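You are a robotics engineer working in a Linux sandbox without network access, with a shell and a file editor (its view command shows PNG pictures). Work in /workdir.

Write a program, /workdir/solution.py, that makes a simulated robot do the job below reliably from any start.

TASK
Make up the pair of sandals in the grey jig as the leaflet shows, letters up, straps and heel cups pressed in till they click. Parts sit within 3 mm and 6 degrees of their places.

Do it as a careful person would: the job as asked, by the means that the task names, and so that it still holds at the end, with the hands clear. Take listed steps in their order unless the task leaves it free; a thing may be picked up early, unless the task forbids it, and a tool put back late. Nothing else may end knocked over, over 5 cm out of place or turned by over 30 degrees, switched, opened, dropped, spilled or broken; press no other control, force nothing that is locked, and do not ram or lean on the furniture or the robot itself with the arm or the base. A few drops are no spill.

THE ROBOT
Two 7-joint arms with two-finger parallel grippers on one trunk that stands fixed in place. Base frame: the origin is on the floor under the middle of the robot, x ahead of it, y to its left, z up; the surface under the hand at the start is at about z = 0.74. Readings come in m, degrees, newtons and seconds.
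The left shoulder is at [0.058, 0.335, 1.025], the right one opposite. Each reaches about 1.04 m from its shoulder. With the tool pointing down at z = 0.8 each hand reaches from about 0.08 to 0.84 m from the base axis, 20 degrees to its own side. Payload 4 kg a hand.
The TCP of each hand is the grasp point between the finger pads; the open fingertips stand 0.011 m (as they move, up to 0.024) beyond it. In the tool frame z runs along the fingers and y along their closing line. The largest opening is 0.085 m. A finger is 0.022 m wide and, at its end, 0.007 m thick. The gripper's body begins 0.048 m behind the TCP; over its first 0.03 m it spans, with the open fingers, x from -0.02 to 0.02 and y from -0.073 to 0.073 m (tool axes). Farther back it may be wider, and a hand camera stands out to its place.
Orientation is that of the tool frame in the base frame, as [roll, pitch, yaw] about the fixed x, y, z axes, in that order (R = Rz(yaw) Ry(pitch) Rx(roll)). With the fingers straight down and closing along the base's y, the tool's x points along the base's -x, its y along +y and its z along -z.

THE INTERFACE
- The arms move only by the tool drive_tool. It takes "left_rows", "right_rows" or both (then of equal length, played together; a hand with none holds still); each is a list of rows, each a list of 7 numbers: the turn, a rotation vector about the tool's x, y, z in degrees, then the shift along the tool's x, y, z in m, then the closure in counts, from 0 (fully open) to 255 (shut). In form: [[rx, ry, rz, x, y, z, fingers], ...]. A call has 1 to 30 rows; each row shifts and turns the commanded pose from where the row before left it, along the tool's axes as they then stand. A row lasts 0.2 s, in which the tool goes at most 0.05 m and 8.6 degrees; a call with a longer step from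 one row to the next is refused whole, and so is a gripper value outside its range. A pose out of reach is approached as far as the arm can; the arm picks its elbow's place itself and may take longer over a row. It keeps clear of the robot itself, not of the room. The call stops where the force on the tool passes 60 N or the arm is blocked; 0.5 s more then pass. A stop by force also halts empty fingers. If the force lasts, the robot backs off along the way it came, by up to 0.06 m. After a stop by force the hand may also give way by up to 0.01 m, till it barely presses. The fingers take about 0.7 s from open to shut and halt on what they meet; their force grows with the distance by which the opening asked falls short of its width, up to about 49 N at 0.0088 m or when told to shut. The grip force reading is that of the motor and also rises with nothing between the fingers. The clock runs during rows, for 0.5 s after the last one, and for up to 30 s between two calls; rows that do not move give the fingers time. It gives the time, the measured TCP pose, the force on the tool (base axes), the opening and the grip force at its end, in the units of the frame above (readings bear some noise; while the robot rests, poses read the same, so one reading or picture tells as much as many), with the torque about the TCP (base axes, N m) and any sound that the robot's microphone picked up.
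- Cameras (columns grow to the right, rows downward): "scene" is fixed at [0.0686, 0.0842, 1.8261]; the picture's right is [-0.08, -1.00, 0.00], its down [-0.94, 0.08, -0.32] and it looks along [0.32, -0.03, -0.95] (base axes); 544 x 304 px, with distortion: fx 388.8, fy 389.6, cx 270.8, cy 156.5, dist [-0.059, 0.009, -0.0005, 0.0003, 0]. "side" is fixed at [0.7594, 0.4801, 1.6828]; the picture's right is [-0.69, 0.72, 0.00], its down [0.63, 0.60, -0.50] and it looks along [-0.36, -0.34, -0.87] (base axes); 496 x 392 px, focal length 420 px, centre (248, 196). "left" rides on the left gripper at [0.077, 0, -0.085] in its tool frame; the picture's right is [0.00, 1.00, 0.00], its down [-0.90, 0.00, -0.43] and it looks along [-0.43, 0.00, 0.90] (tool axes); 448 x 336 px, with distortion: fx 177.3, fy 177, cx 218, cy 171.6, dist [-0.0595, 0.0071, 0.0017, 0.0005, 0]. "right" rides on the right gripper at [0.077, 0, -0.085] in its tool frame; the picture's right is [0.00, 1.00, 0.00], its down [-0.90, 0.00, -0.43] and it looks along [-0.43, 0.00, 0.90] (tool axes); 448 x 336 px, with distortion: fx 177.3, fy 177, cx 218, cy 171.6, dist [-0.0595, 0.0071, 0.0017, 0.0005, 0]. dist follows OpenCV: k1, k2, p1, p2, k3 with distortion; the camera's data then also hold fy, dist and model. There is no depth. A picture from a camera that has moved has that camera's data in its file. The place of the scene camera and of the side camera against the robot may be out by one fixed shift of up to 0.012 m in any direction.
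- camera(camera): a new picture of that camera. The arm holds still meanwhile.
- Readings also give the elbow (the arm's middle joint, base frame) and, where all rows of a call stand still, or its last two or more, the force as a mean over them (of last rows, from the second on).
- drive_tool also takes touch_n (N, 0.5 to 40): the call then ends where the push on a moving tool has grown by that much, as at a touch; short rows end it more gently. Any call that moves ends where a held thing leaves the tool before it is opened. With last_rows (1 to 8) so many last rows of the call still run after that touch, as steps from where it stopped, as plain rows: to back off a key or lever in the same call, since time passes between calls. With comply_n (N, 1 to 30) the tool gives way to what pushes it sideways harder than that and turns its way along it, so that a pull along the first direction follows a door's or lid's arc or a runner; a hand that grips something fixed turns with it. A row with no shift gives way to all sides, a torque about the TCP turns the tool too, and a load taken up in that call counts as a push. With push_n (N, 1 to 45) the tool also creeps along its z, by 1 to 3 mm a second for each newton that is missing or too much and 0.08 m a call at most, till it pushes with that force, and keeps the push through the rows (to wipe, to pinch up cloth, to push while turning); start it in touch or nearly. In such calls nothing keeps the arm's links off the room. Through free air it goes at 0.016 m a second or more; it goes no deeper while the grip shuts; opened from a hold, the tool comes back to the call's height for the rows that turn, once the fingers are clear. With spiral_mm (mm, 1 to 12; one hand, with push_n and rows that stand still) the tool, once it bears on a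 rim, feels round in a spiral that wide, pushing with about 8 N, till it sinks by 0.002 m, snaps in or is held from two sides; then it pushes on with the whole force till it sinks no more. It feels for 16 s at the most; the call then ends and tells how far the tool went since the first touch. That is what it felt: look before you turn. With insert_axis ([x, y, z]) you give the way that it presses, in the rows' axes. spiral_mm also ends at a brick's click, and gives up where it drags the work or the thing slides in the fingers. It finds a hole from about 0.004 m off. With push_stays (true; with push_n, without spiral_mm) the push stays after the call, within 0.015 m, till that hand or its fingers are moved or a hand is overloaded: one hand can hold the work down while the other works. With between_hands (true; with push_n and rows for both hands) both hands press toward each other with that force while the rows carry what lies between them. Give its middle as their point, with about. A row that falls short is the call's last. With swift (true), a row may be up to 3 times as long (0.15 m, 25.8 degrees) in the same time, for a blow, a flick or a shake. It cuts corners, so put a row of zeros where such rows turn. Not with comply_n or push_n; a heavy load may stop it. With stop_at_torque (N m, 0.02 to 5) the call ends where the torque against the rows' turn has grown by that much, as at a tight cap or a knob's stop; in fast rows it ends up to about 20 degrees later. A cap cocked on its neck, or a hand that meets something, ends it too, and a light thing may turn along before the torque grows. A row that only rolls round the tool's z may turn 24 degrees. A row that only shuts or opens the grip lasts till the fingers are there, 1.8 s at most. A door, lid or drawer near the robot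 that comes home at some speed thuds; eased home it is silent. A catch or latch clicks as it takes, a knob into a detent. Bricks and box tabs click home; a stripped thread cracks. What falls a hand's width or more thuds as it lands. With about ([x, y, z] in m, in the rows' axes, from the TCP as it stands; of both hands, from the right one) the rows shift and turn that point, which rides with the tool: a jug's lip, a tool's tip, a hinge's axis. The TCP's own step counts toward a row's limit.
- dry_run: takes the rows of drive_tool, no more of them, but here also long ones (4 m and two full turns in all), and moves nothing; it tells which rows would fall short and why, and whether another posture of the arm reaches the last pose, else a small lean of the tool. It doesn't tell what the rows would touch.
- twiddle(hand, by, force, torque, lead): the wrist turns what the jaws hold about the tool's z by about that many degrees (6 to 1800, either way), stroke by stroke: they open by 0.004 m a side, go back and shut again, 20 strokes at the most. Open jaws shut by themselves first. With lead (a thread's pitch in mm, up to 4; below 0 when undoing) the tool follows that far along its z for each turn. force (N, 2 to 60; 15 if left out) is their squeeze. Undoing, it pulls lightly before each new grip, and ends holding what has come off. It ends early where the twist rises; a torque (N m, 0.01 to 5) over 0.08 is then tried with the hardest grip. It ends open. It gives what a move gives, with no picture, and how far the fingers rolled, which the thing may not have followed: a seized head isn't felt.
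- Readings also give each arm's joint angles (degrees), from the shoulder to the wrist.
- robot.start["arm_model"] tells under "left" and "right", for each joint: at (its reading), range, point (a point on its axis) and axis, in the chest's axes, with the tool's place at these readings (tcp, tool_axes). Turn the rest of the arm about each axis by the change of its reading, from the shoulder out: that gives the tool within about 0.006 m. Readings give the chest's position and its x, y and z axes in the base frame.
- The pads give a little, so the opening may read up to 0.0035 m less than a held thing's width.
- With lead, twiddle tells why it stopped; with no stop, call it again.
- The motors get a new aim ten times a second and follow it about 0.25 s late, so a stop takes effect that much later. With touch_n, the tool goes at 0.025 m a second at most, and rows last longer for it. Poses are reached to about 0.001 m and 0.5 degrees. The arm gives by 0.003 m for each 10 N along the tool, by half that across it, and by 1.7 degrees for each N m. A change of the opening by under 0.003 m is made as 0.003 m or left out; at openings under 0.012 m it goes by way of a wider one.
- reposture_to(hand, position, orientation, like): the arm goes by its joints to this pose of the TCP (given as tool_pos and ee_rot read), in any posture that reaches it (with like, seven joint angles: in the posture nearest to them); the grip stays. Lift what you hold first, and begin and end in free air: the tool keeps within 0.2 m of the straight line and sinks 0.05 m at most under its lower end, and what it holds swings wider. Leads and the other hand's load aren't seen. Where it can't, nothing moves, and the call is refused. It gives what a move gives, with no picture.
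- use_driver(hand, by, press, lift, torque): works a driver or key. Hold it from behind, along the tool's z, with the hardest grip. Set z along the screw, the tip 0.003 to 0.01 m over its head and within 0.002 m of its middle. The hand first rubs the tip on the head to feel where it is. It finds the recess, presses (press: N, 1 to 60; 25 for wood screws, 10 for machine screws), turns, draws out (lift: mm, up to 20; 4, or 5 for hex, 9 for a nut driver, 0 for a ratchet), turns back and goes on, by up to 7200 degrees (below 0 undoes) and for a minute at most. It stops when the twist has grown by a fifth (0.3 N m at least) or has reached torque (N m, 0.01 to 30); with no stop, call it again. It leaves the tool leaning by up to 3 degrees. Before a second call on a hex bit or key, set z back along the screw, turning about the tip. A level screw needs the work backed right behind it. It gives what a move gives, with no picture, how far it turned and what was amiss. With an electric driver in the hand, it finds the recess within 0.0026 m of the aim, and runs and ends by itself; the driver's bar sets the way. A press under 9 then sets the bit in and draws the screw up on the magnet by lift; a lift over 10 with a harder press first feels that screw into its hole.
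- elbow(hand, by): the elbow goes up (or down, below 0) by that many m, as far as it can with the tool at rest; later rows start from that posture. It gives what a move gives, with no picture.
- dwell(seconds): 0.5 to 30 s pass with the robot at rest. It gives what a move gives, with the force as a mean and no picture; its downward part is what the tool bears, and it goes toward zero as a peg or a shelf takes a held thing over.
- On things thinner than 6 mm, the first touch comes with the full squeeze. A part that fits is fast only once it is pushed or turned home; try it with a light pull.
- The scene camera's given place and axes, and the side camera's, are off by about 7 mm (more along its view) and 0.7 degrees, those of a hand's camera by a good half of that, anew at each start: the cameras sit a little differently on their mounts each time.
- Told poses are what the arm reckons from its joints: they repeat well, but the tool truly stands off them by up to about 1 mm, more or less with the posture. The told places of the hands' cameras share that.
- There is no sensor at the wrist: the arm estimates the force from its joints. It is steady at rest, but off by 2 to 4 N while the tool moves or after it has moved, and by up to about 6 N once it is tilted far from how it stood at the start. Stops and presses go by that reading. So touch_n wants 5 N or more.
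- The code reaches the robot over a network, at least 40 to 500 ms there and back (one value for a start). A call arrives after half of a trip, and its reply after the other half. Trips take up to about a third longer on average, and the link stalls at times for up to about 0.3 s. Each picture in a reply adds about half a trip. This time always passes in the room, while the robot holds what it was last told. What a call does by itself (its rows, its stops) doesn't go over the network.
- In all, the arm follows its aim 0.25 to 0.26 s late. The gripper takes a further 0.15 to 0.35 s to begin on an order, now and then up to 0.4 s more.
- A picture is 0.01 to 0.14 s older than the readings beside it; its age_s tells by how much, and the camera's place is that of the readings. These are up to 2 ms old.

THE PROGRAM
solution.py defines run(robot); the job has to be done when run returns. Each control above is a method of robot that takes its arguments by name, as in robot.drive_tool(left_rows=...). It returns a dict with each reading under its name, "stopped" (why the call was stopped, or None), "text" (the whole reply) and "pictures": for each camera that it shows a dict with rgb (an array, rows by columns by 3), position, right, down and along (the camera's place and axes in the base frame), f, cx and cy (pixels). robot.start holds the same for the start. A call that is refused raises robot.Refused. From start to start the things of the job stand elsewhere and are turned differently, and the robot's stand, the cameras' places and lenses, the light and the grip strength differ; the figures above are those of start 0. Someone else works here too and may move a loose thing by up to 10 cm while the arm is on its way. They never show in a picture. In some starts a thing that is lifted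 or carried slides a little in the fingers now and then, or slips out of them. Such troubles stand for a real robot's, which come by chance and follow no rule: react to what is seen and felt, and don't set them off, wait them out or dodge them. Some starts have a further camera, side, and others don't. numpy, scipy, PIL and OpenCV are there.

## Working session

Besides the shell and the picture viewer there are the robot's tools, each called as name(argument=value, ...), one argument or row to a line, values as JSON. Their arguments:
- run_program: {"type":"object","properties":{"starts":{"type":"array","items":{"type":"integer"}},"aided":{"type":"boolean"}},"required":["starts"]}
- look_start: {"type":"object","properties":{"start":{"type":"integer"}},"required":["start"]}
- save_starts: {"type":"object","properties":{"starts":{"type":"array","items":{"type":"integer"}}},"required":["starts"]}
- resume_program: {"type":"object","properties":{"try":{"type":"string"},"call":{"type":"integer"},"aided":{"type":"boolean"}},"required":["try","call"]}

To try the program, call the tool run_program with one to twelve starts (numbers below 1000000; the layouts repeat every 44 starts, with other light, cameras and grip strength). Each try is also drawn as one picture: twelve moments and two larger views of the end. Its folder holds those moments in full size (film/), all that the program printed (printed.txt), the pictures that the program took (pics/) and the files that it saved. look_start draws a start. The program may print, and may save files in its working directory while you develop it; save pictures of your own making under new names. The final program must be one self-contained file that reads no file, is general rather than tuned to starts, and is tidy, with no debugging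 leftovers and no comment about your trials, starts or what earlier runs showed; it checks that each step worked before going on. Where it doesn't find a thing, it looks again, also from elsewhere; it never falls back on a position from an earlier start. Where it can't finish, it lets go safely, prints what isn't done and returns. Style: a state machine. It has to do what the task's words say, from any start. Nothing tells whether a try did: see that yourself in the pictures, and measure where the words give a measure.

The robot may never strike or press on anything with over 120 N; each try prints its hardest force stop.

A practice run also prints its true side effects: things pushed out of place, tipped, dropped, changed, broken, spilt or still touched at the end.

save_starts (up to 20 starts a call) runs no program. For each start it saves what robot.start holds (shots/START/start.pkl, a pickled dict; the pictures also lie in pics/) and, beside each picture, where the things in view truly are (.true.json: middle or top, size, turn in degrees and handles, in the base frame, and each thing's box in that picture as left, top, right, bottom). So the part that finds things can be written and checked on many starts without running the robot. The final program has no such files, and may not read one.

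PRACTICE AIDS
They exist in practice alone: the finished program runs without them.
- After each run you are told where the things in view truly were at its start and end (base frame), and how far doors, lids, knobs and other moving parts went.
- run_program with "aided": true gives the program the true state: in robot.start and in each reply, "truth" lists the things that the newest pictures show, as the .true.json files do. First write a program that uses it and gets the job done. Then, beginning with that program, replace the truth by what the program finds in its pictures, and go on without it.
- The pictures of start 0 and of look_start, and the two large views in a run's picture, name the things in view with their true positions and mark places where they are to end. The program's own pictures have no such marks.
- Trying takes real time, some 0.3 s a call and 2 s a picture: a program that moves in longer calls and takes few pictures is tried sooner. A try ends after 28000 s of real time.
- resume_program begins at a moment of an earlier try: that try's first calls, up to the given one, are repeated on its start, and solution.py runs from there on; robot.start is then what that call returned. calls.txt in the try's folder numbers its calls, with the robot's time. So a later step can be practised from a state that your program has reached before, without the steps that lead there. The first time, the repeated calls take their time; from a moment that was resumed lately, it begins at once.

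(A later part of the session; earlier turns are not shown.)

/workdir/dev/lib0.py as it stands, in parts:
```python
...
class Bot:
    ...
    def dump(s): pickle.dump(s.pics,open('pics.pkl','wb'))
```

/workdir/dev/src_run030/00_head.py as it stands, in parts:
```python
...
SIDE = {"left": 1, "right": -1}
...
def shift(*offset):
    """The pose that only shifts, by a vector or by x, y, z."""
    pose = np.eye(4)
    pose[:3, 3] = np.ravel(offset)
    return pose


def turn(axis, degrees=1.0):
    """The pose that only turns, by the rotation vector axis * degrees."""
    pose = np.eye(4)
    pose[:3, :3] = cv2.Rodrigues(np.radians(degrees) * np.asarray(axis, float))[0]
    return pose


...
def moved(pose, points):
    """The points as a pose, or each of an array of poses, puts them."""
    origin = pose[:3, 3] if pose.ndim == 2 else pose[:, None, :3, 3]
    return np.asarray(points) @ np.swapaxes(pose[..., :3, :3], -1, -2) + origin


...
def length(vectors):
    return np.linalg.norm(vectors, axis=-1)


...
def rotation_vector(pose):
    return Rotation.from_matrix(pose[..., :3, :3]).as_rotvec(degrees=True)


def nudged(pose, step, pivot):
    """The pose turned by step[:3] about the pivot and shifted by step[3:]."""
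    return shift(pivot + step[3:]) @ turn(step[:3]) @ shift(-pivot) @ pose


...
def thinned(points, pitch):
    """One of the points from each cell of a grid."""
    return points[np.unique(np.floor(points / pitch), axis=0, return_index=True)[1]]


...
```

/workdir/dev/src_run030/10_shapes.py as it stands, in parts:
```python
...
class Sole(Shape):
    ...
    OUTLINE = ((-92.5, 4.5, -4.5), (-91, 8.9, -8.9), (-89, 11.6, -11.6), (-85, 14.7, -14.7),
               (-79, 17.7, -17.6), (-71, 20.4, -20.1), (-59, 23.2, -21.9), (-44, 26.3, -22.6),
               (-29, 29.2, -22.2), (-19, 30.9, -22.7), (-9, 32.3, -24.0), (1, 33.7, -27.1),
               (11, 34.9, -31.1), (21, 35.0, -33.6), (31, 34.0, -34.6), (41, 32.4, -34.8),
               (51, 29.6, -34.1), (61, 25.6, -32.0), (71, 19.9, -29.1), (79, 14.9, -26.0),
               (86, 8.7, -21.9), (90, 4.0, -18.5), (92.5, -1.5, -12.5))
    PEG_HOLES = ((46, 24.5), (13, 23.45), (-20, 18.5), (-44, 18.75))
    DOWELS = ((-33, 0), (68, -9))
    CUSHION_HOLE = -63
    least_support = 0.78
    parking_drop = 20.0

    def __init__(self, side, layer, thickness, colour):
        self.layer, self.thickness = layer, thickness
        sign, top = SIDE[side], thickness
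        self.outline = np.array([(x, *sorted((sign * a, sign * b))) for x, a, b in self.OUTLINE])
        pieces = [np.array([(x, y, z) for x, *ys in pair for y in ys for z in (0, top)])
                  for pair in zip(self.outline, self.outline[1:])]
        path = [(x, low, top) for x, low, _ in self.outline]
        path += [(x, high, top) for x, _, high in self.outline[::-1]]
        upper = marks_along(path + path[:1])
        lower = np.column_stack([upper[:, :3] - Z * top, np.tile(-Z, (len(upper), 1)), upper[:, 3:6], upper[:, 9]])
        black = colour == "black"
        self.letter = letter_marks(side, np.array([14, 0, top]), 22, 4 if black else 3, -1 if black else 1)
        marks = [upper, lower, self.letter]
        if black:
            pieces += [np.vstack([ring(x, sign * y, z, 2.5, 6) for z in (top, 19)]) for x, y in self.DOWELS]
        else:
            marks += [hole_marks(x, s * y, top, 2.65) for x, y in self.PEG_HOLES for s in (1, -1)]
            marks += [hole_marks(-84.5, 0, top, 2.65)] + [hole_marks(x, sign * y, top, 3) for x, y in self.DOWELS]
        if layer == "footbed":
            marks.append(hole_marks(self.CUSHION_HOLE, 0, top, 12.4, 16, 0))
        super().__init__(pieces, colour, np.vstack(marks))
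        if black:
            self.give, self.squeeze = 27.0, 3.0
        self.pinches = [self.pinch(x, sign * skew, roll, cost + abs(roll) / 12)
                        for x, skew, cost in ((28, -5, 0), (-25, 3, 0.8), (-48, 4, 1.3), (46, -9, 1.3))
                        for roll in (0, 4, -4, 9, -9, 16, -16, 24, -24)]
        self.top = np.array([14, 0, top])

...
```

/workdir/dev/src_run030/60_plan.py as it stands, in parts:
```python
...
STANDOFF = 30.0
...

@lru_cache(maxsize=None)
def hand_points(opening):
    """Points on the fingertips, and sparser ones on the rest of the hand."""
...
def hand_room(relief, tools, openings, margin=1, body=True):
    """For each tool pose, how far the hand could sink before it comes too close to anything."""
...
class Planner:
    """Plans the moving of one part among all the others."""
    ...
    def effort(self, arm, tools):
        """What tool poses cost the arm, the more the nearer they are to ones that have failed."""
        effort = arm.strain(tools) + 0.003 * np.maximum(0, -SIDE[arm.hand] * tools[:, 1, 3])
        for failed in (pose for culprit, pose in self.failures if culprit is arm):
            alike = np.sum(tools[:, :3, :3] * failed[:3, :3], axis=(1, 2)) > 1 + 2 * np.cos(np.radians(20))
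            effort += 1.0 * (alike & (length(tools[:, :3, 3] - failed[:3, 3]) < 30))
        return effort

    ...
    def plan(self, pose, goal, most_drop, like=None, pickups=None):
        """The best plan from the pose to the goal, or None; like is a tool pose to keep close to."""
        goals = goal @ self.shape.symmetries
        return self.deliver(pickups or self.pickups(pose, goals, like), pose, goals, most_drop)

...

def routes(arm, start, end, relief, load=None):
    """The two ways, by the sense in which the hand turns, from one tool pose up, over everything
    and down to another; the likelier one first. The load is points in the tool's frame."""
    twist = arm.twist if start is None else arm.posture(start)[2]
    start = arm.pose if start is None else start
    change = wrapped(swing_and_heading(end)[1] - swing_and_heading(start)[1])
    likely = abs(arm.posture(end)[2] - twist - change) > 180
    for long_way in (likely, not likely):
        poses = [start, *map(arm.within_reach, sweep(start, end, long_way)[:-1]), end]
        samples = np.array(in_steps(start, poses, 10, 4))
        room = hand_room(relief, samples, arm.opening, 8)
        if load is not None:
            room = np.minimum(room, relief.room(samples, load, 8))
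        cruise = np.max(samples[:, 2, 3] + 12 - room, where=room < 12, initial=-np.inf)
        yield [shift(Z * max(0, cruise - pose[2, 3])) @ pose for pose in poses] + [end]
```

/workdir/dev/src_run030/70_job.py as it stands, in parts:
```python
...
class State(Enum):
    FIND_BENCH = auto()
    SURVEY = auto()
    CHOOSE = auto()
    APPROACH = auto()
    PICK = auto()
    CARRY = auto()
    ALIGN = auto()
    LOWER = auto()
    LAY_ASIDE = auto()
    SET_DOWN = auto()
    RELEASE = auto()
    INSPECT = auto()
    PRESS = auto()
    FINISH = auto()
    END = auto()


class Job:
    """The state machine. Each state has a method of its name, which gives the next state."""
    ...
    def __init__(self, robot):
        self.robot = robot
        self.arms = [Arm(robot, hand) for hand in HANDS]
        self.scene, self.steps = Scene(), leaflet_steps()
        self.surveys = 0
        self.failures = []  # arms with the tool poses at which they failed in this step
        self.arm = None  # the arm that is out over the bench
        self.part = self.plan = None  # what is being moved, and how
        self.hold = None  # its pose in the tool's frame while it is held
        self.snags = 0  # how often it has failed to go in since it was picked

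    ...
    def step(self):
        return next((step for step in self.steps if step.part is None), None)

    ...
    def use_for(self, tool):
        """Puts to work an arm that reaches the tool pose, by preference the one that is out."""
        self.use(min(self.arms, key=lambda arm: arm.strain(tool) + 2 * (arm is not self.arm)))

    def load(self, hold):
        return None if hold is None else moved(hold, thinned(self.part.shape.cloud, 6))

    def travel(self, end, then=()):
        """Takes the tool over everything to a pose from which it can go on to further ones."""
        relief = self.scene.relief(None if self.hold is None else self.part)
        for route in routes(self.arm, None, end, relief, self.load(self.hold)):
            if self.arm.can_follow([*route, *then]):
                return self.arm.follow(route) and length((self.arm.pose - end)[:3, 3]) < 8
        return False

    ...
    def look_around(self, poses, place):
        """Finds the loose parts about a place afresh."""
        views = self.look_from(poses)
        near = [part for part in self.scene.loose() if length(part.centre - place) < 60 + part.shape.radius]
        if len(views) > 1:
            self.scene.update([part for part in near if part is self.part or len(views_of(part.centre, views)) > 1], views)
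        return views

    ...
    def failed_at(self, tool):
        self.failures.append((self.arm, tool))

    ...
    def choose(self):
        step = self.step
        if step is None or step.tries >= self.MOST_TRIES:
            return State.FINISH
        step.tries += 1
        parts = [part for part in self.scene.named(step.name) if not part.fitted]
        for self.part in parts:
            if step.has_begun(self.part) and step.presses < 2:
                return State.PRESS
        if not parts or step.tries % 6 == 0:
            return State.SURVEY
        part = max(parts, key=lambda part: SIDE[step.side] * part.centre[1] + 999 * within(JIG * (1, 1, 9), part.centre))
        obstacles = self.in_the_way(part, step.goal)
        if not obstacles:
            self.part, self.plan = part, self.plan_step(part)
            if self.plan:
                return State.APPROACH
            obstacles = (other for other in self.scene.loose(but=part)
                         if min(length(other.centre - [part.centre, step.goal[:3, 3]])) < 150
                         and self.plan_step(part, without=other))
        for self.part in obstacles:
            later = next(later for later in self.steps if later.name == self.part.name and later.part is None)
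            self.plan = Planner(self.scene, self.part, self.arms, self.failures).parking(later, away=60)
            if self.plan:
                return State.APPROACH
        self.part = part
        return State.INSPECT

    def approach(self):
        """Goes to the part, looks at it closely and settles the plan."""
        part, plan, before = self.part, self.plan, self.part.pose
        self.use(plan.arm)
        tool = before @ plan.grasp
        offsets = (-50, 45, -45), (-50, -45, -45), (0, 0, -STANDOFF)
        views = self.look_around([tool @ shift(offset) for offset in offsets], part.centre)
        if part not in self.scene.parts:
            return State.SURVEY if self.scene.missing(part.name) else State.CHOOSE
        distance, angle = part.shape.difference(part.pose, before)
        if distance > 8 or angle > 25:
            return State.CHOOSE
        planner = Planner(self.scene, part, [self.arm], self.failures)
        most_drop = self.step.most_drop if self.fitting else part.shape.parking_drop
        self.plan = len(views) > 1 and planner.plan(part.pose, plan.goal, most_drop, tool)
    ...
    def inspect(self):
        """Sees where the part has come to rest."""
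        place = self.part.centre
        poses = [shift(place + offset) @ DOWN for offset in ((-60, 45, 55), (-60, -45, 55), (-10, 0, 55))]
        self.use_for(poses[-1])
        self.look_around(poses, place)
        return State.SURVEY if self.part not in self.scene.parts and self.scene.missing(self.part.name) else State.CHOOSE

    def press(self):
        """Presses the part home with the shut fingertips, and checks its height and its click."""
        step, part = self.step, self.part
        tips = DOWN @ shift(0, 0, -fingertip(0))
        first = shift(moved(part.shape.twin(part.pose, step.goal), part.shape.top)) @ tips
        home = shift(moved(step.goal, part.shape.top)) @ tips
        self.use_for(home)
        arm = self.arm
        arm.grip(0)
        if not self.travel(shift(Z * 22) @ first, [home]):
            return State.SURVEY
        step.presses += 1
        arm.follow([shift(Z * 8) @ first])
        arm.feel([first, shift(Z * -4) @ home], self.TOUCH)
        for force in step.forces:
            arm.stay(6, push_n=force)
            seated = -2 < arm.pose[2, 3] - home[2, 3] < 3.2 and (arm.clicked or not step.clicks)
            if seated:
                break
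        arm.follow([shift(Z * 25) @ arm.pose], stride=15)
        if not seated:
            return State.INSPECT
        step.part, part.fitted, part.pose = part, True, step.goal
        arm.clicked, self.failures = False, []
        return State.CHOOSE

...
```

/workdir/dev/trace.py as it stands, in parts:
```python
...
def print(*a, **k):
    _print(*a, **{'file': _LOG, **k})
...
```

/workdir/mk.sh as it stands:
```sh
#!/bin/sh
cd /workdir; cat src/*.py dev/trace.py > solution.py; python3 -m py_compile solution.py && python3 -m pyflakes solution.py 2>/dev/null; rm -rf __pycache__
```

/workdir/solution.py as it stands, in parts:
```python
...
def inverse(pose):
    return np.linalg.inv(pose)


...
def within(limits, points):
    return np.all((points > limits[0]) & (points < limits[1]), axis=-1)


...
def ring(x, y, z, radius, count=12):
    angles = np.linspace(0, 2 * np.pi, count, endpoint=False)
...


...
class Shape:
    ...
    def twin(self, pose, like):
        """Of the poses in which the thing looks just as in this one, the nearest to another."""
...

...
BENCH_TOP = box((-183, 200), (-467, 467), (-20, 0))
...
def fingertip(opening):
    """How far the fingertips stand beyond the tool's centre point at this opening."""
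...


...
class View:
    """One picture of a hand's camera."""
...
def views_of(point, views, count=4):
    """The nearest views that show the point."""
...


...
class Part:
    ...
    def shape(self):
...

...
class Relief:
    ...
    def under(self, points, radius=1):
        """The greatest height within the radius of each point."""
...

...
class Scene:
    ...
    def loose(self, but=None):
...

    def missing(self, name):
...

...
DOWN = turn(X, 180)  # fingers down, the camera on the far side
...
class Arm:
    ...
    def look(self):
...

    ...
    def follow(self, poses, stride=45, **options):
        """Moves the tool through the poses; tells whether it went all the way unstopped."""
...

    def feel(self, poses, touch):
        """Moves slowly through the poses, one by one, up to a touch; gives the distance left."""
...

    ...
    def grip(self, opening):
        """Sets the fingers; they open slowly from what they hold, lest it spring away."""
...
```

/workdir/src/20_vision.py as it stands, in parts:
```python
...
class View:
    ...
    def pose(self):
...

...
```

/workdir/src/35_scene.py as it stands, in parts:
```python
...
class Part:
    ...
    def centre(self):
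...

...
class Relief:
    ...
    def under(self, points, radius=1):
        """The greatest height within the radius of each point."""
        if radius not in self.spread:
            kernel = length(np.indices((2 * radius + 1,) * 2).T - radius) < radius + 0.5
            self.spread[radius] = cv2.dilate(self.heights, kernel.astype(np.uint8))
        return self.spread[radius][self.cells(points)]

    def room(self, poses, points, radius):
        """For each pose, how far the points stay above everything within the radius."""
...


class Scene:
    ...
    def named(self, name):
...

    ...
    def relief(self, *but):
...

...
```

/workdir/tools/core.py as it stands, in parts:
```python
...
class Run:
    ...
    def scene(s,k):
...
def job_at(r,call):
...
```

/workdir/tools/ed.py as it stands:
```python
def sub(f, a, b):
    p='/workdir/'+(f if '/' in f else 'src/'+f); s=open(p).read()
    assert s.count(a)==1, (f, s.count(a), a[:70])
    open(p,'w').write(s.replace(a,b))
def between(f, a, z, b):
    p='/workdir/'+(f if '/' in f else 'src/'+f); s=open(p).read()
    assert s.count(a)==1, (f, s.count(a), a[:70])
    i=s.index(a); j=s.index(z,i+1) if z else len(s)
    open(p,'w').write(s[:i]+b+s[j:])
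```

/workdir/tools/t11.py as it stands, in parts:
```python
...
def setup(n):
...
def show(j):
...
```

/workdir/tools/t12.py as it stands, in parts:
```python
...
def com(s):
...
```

View /workdir/v/a.png

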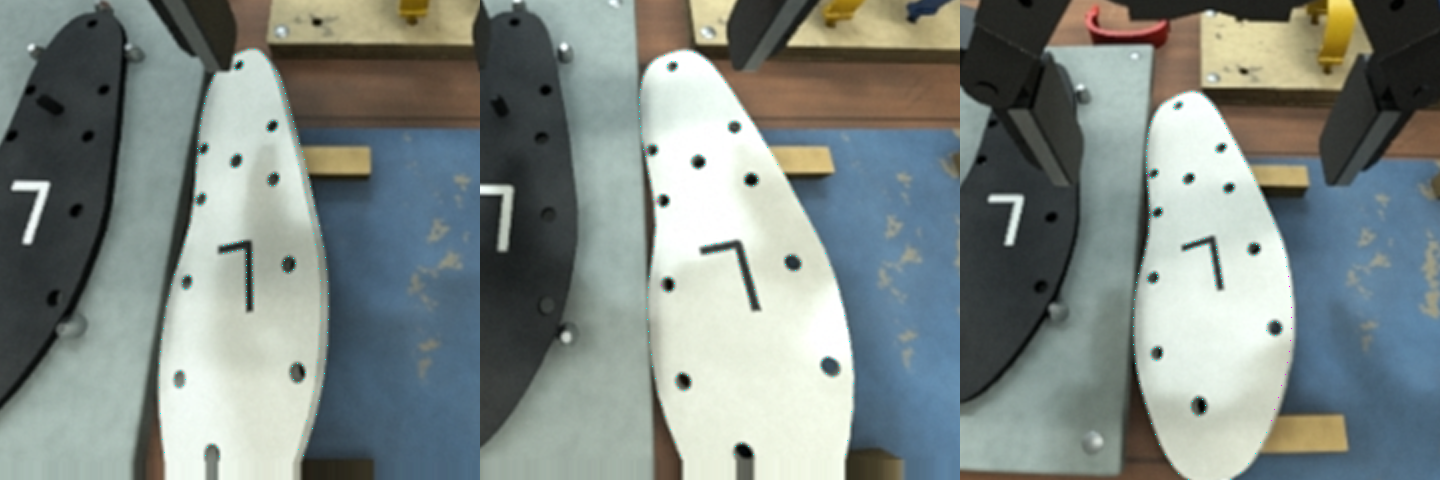

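```bash
cd /workdir/tools; cat > t13.py <<'EOF'
from t11 import *
from t12 import com
def fall(s,pose,relief,g,mu=0.3,iters=120):
    c=com(s); P=thinned(s.cloud,2.5)
    q=shift(-Z*relief.room(pose,P,0))@pose
    for it in range(iters):
        sc=g.choice([0.3,1,2.5]); piv=moved(q,c)
        steps=g.normal(size=(24,6))*sc*np.array([1,1,0.4,1,1,0])*np.r_[np.full(3,min(3,70/s.radius)),1,1,1]*(g.random((24,6))<0.6)
        Q=np.array([nudged(q,st_,piv) for st_ in steps]); room=relief.room(Q,P,0)
        gain=room-mu*length(steps[:,3:5])-mu*np.abs(np.radians(steps[:,2]))*s.radius/2
        i=gain.argmax()
        if gain[i]>0.002: q=shift(-Z*room[i])@Q[i]
    return q
def before(n,k):
    j=setup(n)
    for x in j.steps[:k]:
        p=max([p for p in j.scene.named(x.name) if not p.fitted],key=lambda p:SIDE[x.side]*p.centre[1]); p.pose=x.goal; p.fitted=True; x.part=p
    p=max([p for p in j.scene.named(j.step.name) if not p.fitted],key=lambda p:SIDE[j.step.side]*p.centre[1])
    return j,p
if __name__=='__main__':
    F='/workdir/dev/soledrops.pkl'
    if not os.path.exists(F):
        g=np.random.default_rng(0); C=[]; ns=[int(f.split('parts')[1][:-4]) for f in glob.glob('/workdir/dev/parts*.pkl')]
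        for i in range(90):
            n=g.choice(ns); k=i%6; j,p=before(n,k); u=g.random()
            a=p.pose[:3,3]*(1-u)+u*j.step.goal[:3,3]
            if i%3: a[1]=np.sign(a[1])*g.uniform(40,200)
            q=fall(p.shape,shift(a+np.r_[g.normal(0,10,2),40])@turn(Z,g.normal(0,8)),j.scene.relief(p),g,g.uniform(0.1,0.5))
            C.append((n,k,q))
        pickle.dump(C,open(F,'wb'))
    C=pickle.load(open(F,'rb')); bad=0
    for i,(n,k,q) in enumerate(C):
        if len(sys.argv)>1 and str(i) not in sys.argv[1:]: continue
        j,p=before(n,k); p.pose=q; s=j.choose()
        if s not in (State.APPROACH,State.PRESS) or len(sys.argv)>1: bad+=1; print(i,p.name,q[:3,3].round(),rotation_vector(q).round(),s,show(j) if s is State.APPROACH else '',flush=True)
    print(bad,'of',len(C))
EOF
time timeout 560 python3 t13.py
```

```text
10 left footbed [  2. 128.  12.] [-6.  0.  8.] State.INSPECT 
13 right outsole [  28. -161.   14.] [-23.   0.   2.] State.INSPECT 
14 left midsole [ 50. 121.  14.] [-24.  -1.  -7.] State.INSPECT 
16 left footbed [ 20. 159.  13.] [23. -1.  3.] State.INSPECT 
25 right outsole [  23. -160.   14.] [-24.   0.   1.] State.INSPECT 
39 right midsole [  22. -137.   11.] [ 5. -0.  4.] State.INSPECT 
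41 right footbed [  50. -162.   14.] [-19.  -4. -13.] State.INSPECT 
50 left midsole [ 49. 119.  15.] [-25.   1.   3.] State.INSPECT 
8 of 90
real	1m51.201s
user	1m47.528s
sys	0m3.468s
```

```bash
cd /workdir/tools; python3 - <<'EOF'
from ed import *
sub('10_shapes.py','''for x, skew, cost in ((28, -5, 0), (-25, 3, 0.8), (-48, 4, 1.3), (46, -9, 1.3))
''','''for x, skew, cost in self.PINCH_PLACES
''')
sub('10_shapes.py','''    CUSHION_HOLE = -63
''','''    # x, skew of the closing line and cost
    PINCH_PLACES = ((28, -5, 0), (-25, 3, 0.8), (-48, 4, 1.3), (46, -9, 1.3),
                    (-66, 2, 2.5), (65, -7, 2.5), (-80, 0, 3.5), (82, -6, 3.5))
    CUSHION_HOLE = -63
''')
EOF
python3 t13.py 10 13 14 16 25 39 41 50; ./P <<'EOF'
from t11 import show
r=Run('030_start34')
ks=[k for k,e in enumerate(r.ev) if e[0]=='inspect']; 
j=job_at(r,r.ev[ks[-1]][1]+1); s=j.choose(); print(s, show(j) if s is State.APPROACH else '', j.plan and j.plan.grasp[:3,3])
EOF
```

```text
10 left footbed [  2. 128.  12.] [-6.  0.  8.] State.APPROACH FIT left f l c4.4 w49+12 d-0.0 7/2>5/-5
13 right outsole [  28. -161.   14.] [-23.   0.   2.] State.APPROACH PARK[  50. -190.] right  r c5.1 w46+6 d6.4 14/0>9/-1
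14 left midsole [ 50. 121.  14.] [-24.  -1.  -7.] State.APPROACH PARK[ 50. 190.] left m l c4.1 w49+12 d-0.0 25/-11>5/-5
16 left footbed [ 20. 159.  13.] [23. -1.  3.] State.INSPECT 
25 right outsole [  23. -160.   14.] [-24.   0.   1.] State.APPROACH PARK[  50. -190.] right  r c6.8 w41+6 d-0.0 7/0>16/0
39 right midsole [  22. -137.   11.] [ 5. -0.  4.] State.APPROACH PARK[  50. -190.] right  r c3.2 w46+12 d-0.0 5/2>0/-1
41 right footbed [  50. -162.   14.] [-19.  -4. -13.] State.APPROACH PARK[  50. -190.] right  r c4.1 w50+12 d-0.0 23/-5>10/6
50 left midsole [ 49. 119.  15.] [-25.   1.   3.] State.APPROACH PARK[ 50. 190.] left m l c4.1 w46+6 d-0.0 20/4>4/2
8 of 90
State.INSPECT  None
```

```bash
cd /workdir/tools; grep -c "def drag" ../src/*.py | tr '\n' ' '; python3 - <<'EOF'
from ed import *
sub('60_plan.py','''

def routes(''','''
    def drag(self):
        """For a part that cannot be gripped where it lies: two tool poses between which the shut
        fingertips draw it along the ground to where it can."""
        pose, cloud, centre = self.part.pose, self.part.cloud, self.part.centre
        tool = tips_at(cloud[np.argmax(cloud[:, 2] - length((cloud - centre)[:, :2]))])

        def sunk(way):
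            return np.sum(cloud[:, 2] < self.relief.under(cloud + way, 0) - 2)

        def free(way):
            return (sunk(way) < 1.5 * sunk(0) + 10 and within(BENCH_TOP[:, :2], (centre + way)[:2])
                    and hand_room(self.relief, np.array([shift(way) @ tool]), 0)[0] > 0)

        directions = [] if self.plan(pose, pose, STANDOFF) else ring(0, 0, 0, 1, 12)
        for distance in range(16, 81, 8):
            directions = [direction for direction in directions if free(direction * distance)]
            for direction in directions:
                nearly = shift(direction * (distance - 8)) @ pose
                if self.plan(nearly, nearly, STANDOFF):
                    return tool, shift(direction * distance) @ tool
        return None


def routes(''')
sub('60_plan.py','''@lru_cache(maxsize=None)
def grasps_of''','''def tips_at(point):
    """The tool pose in which the shut fingertips stand on the point."""
    return shift(point + Z * fingertip(0)) @ DOWN


@lru_cache(maxsize=None)
def grasps_of''')
sub('70_job.py','''        tips = DOWN @ shift(0, 0, -fingertip(0))
        first = shift(moved(part.shape.twin(part.pose, step.goal), part.shape.top)) @ tips
        home = shift(moved(step.goal, part.shape.top)) @ tips
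''','''        first = tips_at(moved(part.shape.twin(part.pose, step.goal), part.shape.top))
        home = tips_at(moved(step.goal, part.shape.top))
''')
sub('70_job.py','''        self.part = part
        return State.INSPECT
''','''        self.part = part
        return State.DRAG if part is self.inspected else State.INSPECT

    def drag(self):
        """Draws a part out of a spot where it cannot be gripped."""
        way = Planner(self.scene, self.part, self.arms, self.failures).drag()
        if way:
            start, end = way
            self.use_for(start)
            arm = self.arm
            arm.grip(0)
            if self.travel(shift(Z * 25) @ start, way):
                arm.feel([start], self.TOUCH)
                arm.follow([end @ inverse(start) @ arm.pose], stride=3, push_n=self.TOUCH)
                arm.follow([shift(Z * 25) @ arm.pose], stride=15)
        return State.INSPECT
''')
sub('70_job.py','''    APPROACH = auto()
''','''    DRAG = auto()
    APPROACH = auto()
''')
sub('70_job.py','''        self.snags = 0  # how''','''        self.inspected = []  # the parts that the last close look has shown
        self.snags = 0  # how''')
sub('70_job.py','part is self.inspected','part in self.inspected')
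sub('70_job.py','''        self.look_around(poses, place)
        return State.SURVEY if self.part not in self.scene.parts and self.scene.missing(self.part.name) else State.CHOOSE
''','''        views = self.look_around(poses, place)
        self.inspected = [part for part in self.scene.loose() if len(views_of(part.centre, views)) > 1]
        lost = self.part not in self.scene.parts and self.scene.missing(self.part.name)
        return State.SURVEY if lost else State.CHOOSE
''')
EOF
./P <<'EOF'
from t11 import show
r=Run('030_start34')
ks=[k for k,e in enumerate(r.ev) if e[0]=='inspect']; 
j=job_at(r,r.ev[ks[-1]][1]+1); s=j.choose(); t=time.time(); w=Planner(j.scene,j.part,j.arms,[]).drag(); print(s, w and [x[:3,3] for x in w], time.time()-t)
EOF
cd ..; ./mk.sh; cat >> solution.py <<'EOF'

_ls = leaflet_steps
def leaflet_steps(): return _ls()[:4]
EOF
sed -n 170,180p runs/030_start34/calls.txt | cut -c1-120
```

```text
../src/00_head.py:0 ../src/10_shapes.py:0 ../src/20_vision.py:0 ../src/30_find.py:0 ../src/35_scene.py:0 ../src/50_arm.py:0 ../src/60_plan.py:0 ../src/70_job.py:0 State.INSPECT [array([ 21.35, 153.64,  39.76]), array([ 45.35, 153.64,  39.76])] 0.5004291534423828
170 261.6 s drive_tool
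171 262.0 s camera
172 262.5 s dry_run
173 264.2 s drive_tool
174 264.6 s camera
175 265.0 s dry_run
176 266.6 s drive_tool
177 266.9 s camera
178 271.9 s dry_run
179 273.9 s drive_tool
180 274.2 s camera
```

resume_program(
  try="030_start34",
  call=177,
  aided=true,
)

```text
start 34: the program ran to its end; ended at 267 s after 0 calls; force stops 0; side effects: none; picture: runs/031_start34/film.png
truly, at the start (base frame, m): left sandal outsole middle [0.585, 0.1, 0.77], turned 0.0 degrees; left sandal midsole middle [0.585, 0.202, 0.763], turned 0.0 degrees; left sandal footbed middle [0.585, 0.304, 0.764], turned 0.0 degrees; orange heel cushion middle [0.435, 0.374, 0.745], turned -99.0 degrees; right sandal outsole middle [0.585, -0.28, 0.77], turned 0.0 degrees; right sandal midsole middle [0.585, -0.382, 0.763], turned 0.0 degrees; right sandal footbed middle [0.582, -0.475, 0.764], turned 4.0 degrees; orange heel cushion middle [0.422, -0.506, 0.76], turned -54.0 degrees; red strap middle [0.392, 0.016, 0.747], turned 165.0 degrees; yellow strap middle [0.423, 0.139, 0.77], turned -90.0 degrees; blue strap middle [0.423, 0.188, 0.775], turned -90.0 degrees; green heel cup middle [0.423, 0.255, 0.768], turned -90.0 degrees; red strap middle [0.414, -0.213, 0.747], turned 15.0 degrees; yellow strap middle [0.372, -0.275, 0.757], turned 178.0 degrees; blue strap middle [0.423, -0.372, 0.775], turned -90.0 degrees; green heel cup middle [0.423, -0.435, 0.768], turned -90.0 degrees
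truly, at the end (base frame, m): left sandal outsole middle [0.535, -0.028, 0.762], turned 0.0 degrees; left sandal midsole middle [0.557, 0.064, 0.755], turned 7.0 degrees; left sandal footbed middle [0.585, 0.304, 0.764], turned 0.0 degrees; orange heel cushion middle [0.435, 0.374, 0.745], turned -99.0 degrees; right sandal outsole middle [0.535, -0.152, 0.762], turned 0.0 degrees; right sandal midsole middle [0.585, -0.382, 0.763], turned 0.0 degrees; right sandal footbed middle [0.582, -0.475, 0.764], turned 4.0 degrees; orange heel cushion middle [0.422, -0.506, 0.76], turned -54.0 degrees; red strap middle [0.392, 0.016, 0.747], turned 165.0 degrees; yellow strap middle [0.423, 0.139, 0.77], turned -90.0 degrees; blue strap middle [0.423, 0.188, 0.775], turned -90.0 degrees; green heel cup middle [0.423, 0.255, 0.768], turned -90.0 degrees; red strap middle [0.414, -0.213, 0.747], turned 15.0 degrees; yellow strap middle [0.372, -0.275, 0.757], turned 178.0 degrees; blue strap middle [0.423, -0.372, 0.775], turned -90.0 degrees; green heel cup middle [0.423, -0.435, 0.768], turned -90.0 degrees
Traceback (most recent call last):
  File "solution.py", line 1904, in run
    job.run()
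    ~~~~~~~^^
  File "solution.py", line 1496, in run
    state = getattr(self, state.name.lower())()
  File "solution.py", line 1861, in g
    r = f(self)
  File "solution.py", line 1594, in find_bench
    views = [View(self.robot.start["pictures"][arm.hand], arm.camera, arm.opening) for arm in self.arms]
                  ~~~~~~~~~~~~~~~~~~~~~~~~~~~~^^^^^^^^^^
KeyError: 'right'

LEFT: outsole of the left sandal pics 0 time 0 cpu 1 tries [0, 0, 0, 0]
```

```bash
cd /workdir/tools; python3 - <<'EOF'
from ed import *
sub('70_job.py','''[View(self.robot.start["pictures"][arm.hand], arm.camera, arm.opening) for arm in self.arms]''','''[arm.look() for arm in self.arms]''')
EOF
cd ..; ./mk.sh; cat >> solution.py <<'EOF'

_ls = leaflet_steps
def leaflet_steps(): return _ls()[:4]
EOF
```

```text
(no output)
```

resume_program(
  try="030_start34",
  call=177,
  aided=true,
)

```text
start 34: the program ran to its end; ended at 773 s after 383 calls; force stops 0; side effects: none; picture: runs/032_start34/film.png
truly, at the start (base frame, m): left sandal outsole middle [0.585, 0.1, 0.77], turned 0.0 degrees; left sandal midsole middle [0.585, 0.202, 0.763], turned 0.0 degrees; left sandal footbed middle [0.585, 0.304, 0.764], turned 0.0 degrees; orange heel cushion middle [0.435, 0.374, 0.745], turned -99.0 degrees; right sandal outsole middle [0.585, -0.28, 0.77], turned 0.0 degrees; right sandal midsole middle [0.585, -0.382, 0.763], turned 0.0 degrees; right sandal footbed middle [0.582, -0.475, 0.764], turned 4.0 degrees; orange heel cushion middle [0.422, -0.506, 0.76], turned -54.0 degrees; red strap middle [0.392, 0.016, 0.747], turned 165.0 degrees; yellow strap middle [0.423, 0.139, 0.77], turned -90.0 degrees; blue strap middle [0.423, 0.188, 0.775],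 turned -90.0 degrees; green heel cup middle [0.423, 0.255, 0.768], turned -90.0 degrees; red strap middle [0.414, -0.213, 0.747], turned 15.0 degrees; yellow strap middle [0.372, -0.275, 0.757], turned 178.0 degrees; blue strap middle [0.423, -0.372, 0.775], turned -90.0 degrees; green heel cup middle [0.423, -0.435, 0.768], turned -90.0 degrees
truly, at the end (base frame, m): left sandal outsole middle [0.535, -0.028, 0.762], turned 0.0 degrees; left sandal midsole middle [0.558, 0.065, 0.755], turned 7.0 degrees; left sandal footbed middle [0.585, 0.304, 0.764], turned 0.0 degrees; orange heel cushion middle [0.435, 0.374, 0.745], turned -99.0 degrees; right sandal outsole middle [0.535, -0.152, 0.762], turned 0.0 degrees; right sandal midsole middle [0.585, -0.382, 0.763], turned 0.0 degrees; right sandal footbed middle [0.582, -0.475, 0.764], turned 4.0 degrees; orange heel cushion middle [0.422, -0.506, 0.76], turned -54.0 degrees; red strap middle [0.392, 0.016, 0.747], turned 165.0 degrees; yellow strap middle [0.423, 0.139, 0.77], turned -90.0 degrees; blue strap middle [0.423, 0.188, 0.775], turned -90.0 degrees; green heel cup middle [0.423, 0.255, 0.768], turned -90.0 degrees; red strap middle [0.414, -0.213, 0.747], turned 15.0 degrees; yellow strap middle [0.372, -0.275, 0.757], turned 178.0 degrees; blue strap middle [0.423, -0.372, 0.775], turned -90.0 degrees; green heel cup middle [0.423, -0.435, 0.768], turned -90.0 degrees
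LEFT: midsole of the left sandal pics 103 time 773.0 cpu 74 tries [1, 1, 20, 0]
```

```bash
cd /workdir; grep -A9 "^DRAG" runs/032_start34/log.txt | head -24 | cut -c1-200; grep -c "^DRAG" runs/032_start34/log.txt
```

```text
DRAG [midsole of the left sandal] left midsole [ 21.8 154.8  11.9] r[22.8 -1.5  7.9]
INSPECT [midsole of the left sandal] left midsole [ 21.8 154.8  11.9] r[22.8 -1.5  7.9]
     #72 389s r dr4  [-38.5 198.9  69.4] t0 h-0 w85.1 g0 F[ 0.  1. -1.] j7 -65  
     #73 pic 19
     #75 391s r dr5  [-37.1 108.3  69.8] t0 h-0 w85.1 g0 F[-1.  2.  0.] j7 -63  
     #76 pic 20
     #78 394s r dr4  [ 10.5 154.5  69.6] t0 h0 w85.1 g0 F[1. 1. 1.] j7 -58  
     #79 pic 21
  refit left midsole True sup 0.98 n3 moved 0.1/0 -> [ 21.9 154.9  11.9] r[22.9 -1.5  7.9] err [ 0.7  0.1 -0.8]
CHOOSE [midsole of the left sandal] 
DRAG [midsole of the left sandal] left midsole [ 21.9 154.9  11.9] r[22.9 -1.5  7.9]
INSPECT [midsole of the left sandal] left midsole [ 21.9 154.9  11.9] r[22.9 -1.5  7.9]
     #81 397s r dr4  [-37.4 198.7  69.4] t0 h0 w85.1 g0 F[-1.  2.  0.] j7 -64  
     #82 pic 22
     #84 400s r dr5  [-38.3 108.7  70.7] t0 h0 w85.1 g0 F[-0.  1.  1.] j7 -63  
     #85 pic 23
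     #87 402s r dr4  [ 11.7 153.8  69. ] t0 h0 w85.1 g0 F[ 1.  2. -1.] j7 -58  
     #88 pic 24
  refit left midsole True sup 0.99 n3 moved 0.1/0 -> [ 21.8 154.9  12. ] r[22.9 -1.6  7.9] err [ 0.6  0.1 -0.7]
CHOOSE [midsole of the left sandal] 
DRAG [midsole of the left sandal] left midsole [ 21.8 154.9  12. ] r[22.9 -1.6  7.9]
INSPECT [midsole of the left sandal] left midsole [ 21.8 154.9  12. ] r[22.9 -1.6  7.9]
     #90 405s r dr4  [-38.2 199.2  70.1] t0 h-0 w85.1 g0 F[ 0.  2. -1.] j7 -65  
     #91 pic 25
16
```

```bash
cd /workdir/tools; python3 - <<'EOF'
from ed import *
between('60_plan.py','''
        def sunk(way):''','''

def routes(''','''        directions, choices = [] if self.plan(pose, pose, STANDOFF) else ring(0, 0, 0, 1, 12), []
        for distance, direction in itertools.product((32, 56), directions):
            way = np.array([shift(direction * gone) for gone in range(0, distance + 1, 4)])
            rises, tools = np.maximum(0, -self.relief.room(way, cloud, -2)), way @ tool
            nearly = shift(Z * rises[-3]) @ way[-3] @ pose
            if (np.diff(rises).max() < 3.5 and within(BENCH_TOP[:, :2], tools[-1, :2, 3])
                    and np.all(hand_room(self.relief, tools, 0) + rises > 0)
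                    and (plan := self.plan(nearly, nearly, STANDOFF))):
                choices.append((plan.cost + distance / 30 + 2 * self.effort(plan.arm, tools)[-1], [tool, tools[-1]]))
        return min(choices, key=lambda choice: choice[0])[1] if choices else None
''')
sub('35_scene.py','''        """The greatest height within the radius of each point."""
        if radius not in self.spread:
            kernel = length(np.indices((2 * radius + 1,) * 2).T - radius) < radius + 0.5
            self.spread[radius] = cv2.dilate(self.heights, kernel.astype(np.uint8))''','''        """The greatest height within the radius of each point; for a radius below 0, the least."""
        if radius not in self.spread:
            kernel = length(np.indices((2 * abs(radius) + 1,) * 2).T - abs(radius)) < abs(radius) + 0.5
            self.spread[radius] = (cv2.erode if radius < 0 else cv2.dilate)(self.heights, kernel.astype(np.uint8))''')
sub('70_job.py','''                arm.follow([shift(Z * 25) @ arm.pose], stride=15)
        return State.INSPECT
''','''                arm.follow([shift(Z * 25) @ arm.pose], stride=15)
            self.failed_at(end)  # a further drag is to go another way
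        return State.INSPECT
''')
EOF
./P <<'EOF'
from t11 import show
for tag in ('030_start34','032_start34'):
  r=Run(tag)
  ks=[k for k,e in enumerate(r.ev) if e[0]=='inspect']; 
  for k in ks[-1],ks[-5]:
    j=job_at(r,r.ev[k][1]+1); s=j.choose(); t=time.time(); w=Planner(j.scene,j.part,j.arms,[]).drag(); print(s, w and [x[:3,3] for x in w], time.time()-t)
EOF
cd ..; ./mk.sh; cat >> solution.py <<'EOF'

_ls = leaflet_steps
def leaflet_steps(): return _ls()[:4]
Job.MOST_TRIES = 10
EOF
```

```text
State.INSPECT [array([ 21.35, 153.64,  39.76]), array([ 21.35, 185.64,  39.76])] 3.2191920280456543
State.INSPECT [array([ 21.83, 154.17,  40.86]), array([ 21.83, 186.17,  40.86])] 3.3803582191467285
State.INSPECT [array([ 26.28, 153.36,  43.22]), array([ 26.28, 185.36,  43.22])] 3.675384759902954
State.INSPECT [array([ 22.72, 154.84,  40.4 ]), array([ 22.72, 186.84,  40.4 ])] 1.963130235671997
```

resume_program(
  try="030_start34",
  call=177,
  aided=true,
)

```text
start 34: the program ran to its end; ended at 711 s after 324 calls; force stops 0; side effects: none; picture: runs/033_start34/film.png
truly, at the start (base frame, m): left sandal outsole middle [0.585, 0.1, 0.77], turned 0.0 degrees; left sandal midsole middle [0.585, 0.202, 0.763], turned 0.0 degrees; left sandal footbed middle [0.585, 0.304, 0.764], turned 0.0 degrees; orange heel cushion middle [0.435, 0.374, 0.745], turned -99.0 degrees; right sandal outsole middle [0.585, -0.28, 0.77], turned 0.0 degrees; right sandal midsole middle [0.585, -0.382, 0.763], turned 0.0 degrees; right sandal footbed middle [0.582, -0.475, 0.764], turned 4.0 degrees; orange heel cushion middle [0.422, -0.506, 0.76], turned -54.0 degrees; red strap middle [0.392, 0.016, 0.747], turned 165.0 degrees; yellow strap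 middle [0.423, 0.139, 0.77], turned -90.0 degrees; blue strap middle [0.423, 0.188, 0.775], turned -90.0 degrees; green heel cup middle [0.423, 0.255, 0.768], turned -90.0 degrees; red strap middle [0.414, -0.213, 0.747], turned 15.0 degrees; yellow strap middle [0.372, -0.275, 0.757], turned 178.0 degrees; blue strap middle [0.423, -0.372, 0.775], turned -90.0 degrees; green heel cup middle [0.423, -0.435, 0.768], turned -90.0 degrees
truly, at the end (base frame, m): left sandal outsole middle [0.534, -0.028, 0.762], turned 0.0 degrees; left sandal midsole middle [0.534, -0.028, 0.761], turned 1.0 degrees; left sandal footbed middle [0.585, 0.304, 0.764], turned 0.0 degrees; orange heel cushion middle [0.435, 0.374, 0.745], turned -99.0 degrees; right sandal outsole middle [0.535, -0.152, 0.762], turned 0.0 degrees; right sandal midsole middle [0.585, -0.382, 0.763], turned 0.0 degrees; right sandal footbed middle [0.582, -0.475, 0.764], turned 4.0 degrees; orange heel cushion middle [0.422, -0.506, 0.76], turned -54.0 degrees; red strap middle [0.392, 0.016, 0.747], turned 165.0 degrees; yellow strap middle [0.423, 0.139, 0.77], turned -90.0 degrees; blue strap middle [0.423, 0.188, 0.775], turned -90.0 degrees; green heel cup middle [0.423, 0.255, 0.768], turned -90.0 degrees; red strap middle [0.414, -0.213, 0.747], turned 15.0 degrees; yellow strap middle [0.372, -0.275, 0.757], turned 178.0 degrees; blue strap middle [0.423, -0.372, 0.775], turned -90.0 degrees; green heel cup middle [0.423, -0.435, 0.768], turned -90.0 degrees
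LEFT: midsole of the left sandal pics 70 time 711.0 cpu 58 tries [1, 1, 10, 0]
```

```bash
cd /workdir; grep -A22 "^DRAG" runs/033_start34/log.txt | grep -v " pic " | head -50 | cut -c1-200; grep -c "^DRAG" runs/033_start34/log.txt
```

```text
DRAG [midsole of the left sandal] left midsole [ 21.7 154.8  11.7] r[22.8 -1.5  7.9]
     #71 391s r dr4  [ 12.4 153.8  69.4] t0 h-0 w0.0 g37 F[1. 0. 0.] j7 -58  
     #73 393s r dr3  [ 22.  153.7  65.4] t0 h0 w0.0 g38 F[ 1.  2. -1.] j7 -56  
     #74 395s r dr9 {'touch_n': 10.0} [ 21.4 153.8  43. ] t0 h-0 w0.0 g38 F[-1. -0.  5.] j7 -58  
     #75 398s r dr11 {'push_n': 10.0} [ 21.4 184.9  49.2] t0 h-0 w0.0 g37 F[-2. -2.  6.] j7 -57  
     #76 400s r dr2  [ 20.7 185.6  70.1] t0 h-0 w0.0 g38 F[0. 1. 0.] j7 -57  
INSPECT [midsole of the left sandal] left midsole [ 21.7 154.8  11.7] r[22.8 -1.5  7.9]
     #78 402s r dr4  [-37.8 198.   69.3] t0 h0 w0.0 g38 F[ 1.  1. -1.] j7 -64  
     #79 404s r dr2  [-37.7 198.   69.1] t0 h0 w85.1 g0 F[ 1.  1. -1.] j7 -64  
     #82 406s r dr4  [-38.4 108.6  70.7] t0 h0 w85.1 g0 F[ 0.  2. -0.] j7 -63  
     #85 409s r dr4  [ 11.6 155.   69.3] t0 h-0 w85.1 g0 F[ 0.  2. -2.] j7 -58  
  refit left midsole False sup 0.10 n3 moved 0.0/0 -> [ 21.7 154.8  11.7] r[22.8 -1.5  7.9] err [  1.7 -19.9  -8.9]
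CHOOSE [midsole of the left sandal] 
  plan FIT left midsole left c0.3 w68+12 d1.0 [ 48.  176.6  34.2] t0 h1 > [28.  62.  33.6] t0 h-5
APPROACH [midsole of the left sandal] left midsole [ 20.1 173.7  19.7] r[0.2 0.2 6.1]
     #88 417s r dr20  [-202.4 -452.   300.7] t0 h0 w85.1 g0 F[-1.  2. -1.] j7 30  
     #89 419s r re0  [-205.7 -450.8  300.1] t0 h-0 w85.1 g0 F[ 0.  1. -0.] j7 20  
     #91 424s l dr17  [ -1.2 129.8  78.8] t0 h1 w85.1 g0 F[ 0. -0.  1.] j7 -59  
     #94 427s l dr5  [ -3.7 221.1  80. ] t1 h1 w85.1 g0 F[ 1. -2.  1.] j7 -54  
1
```

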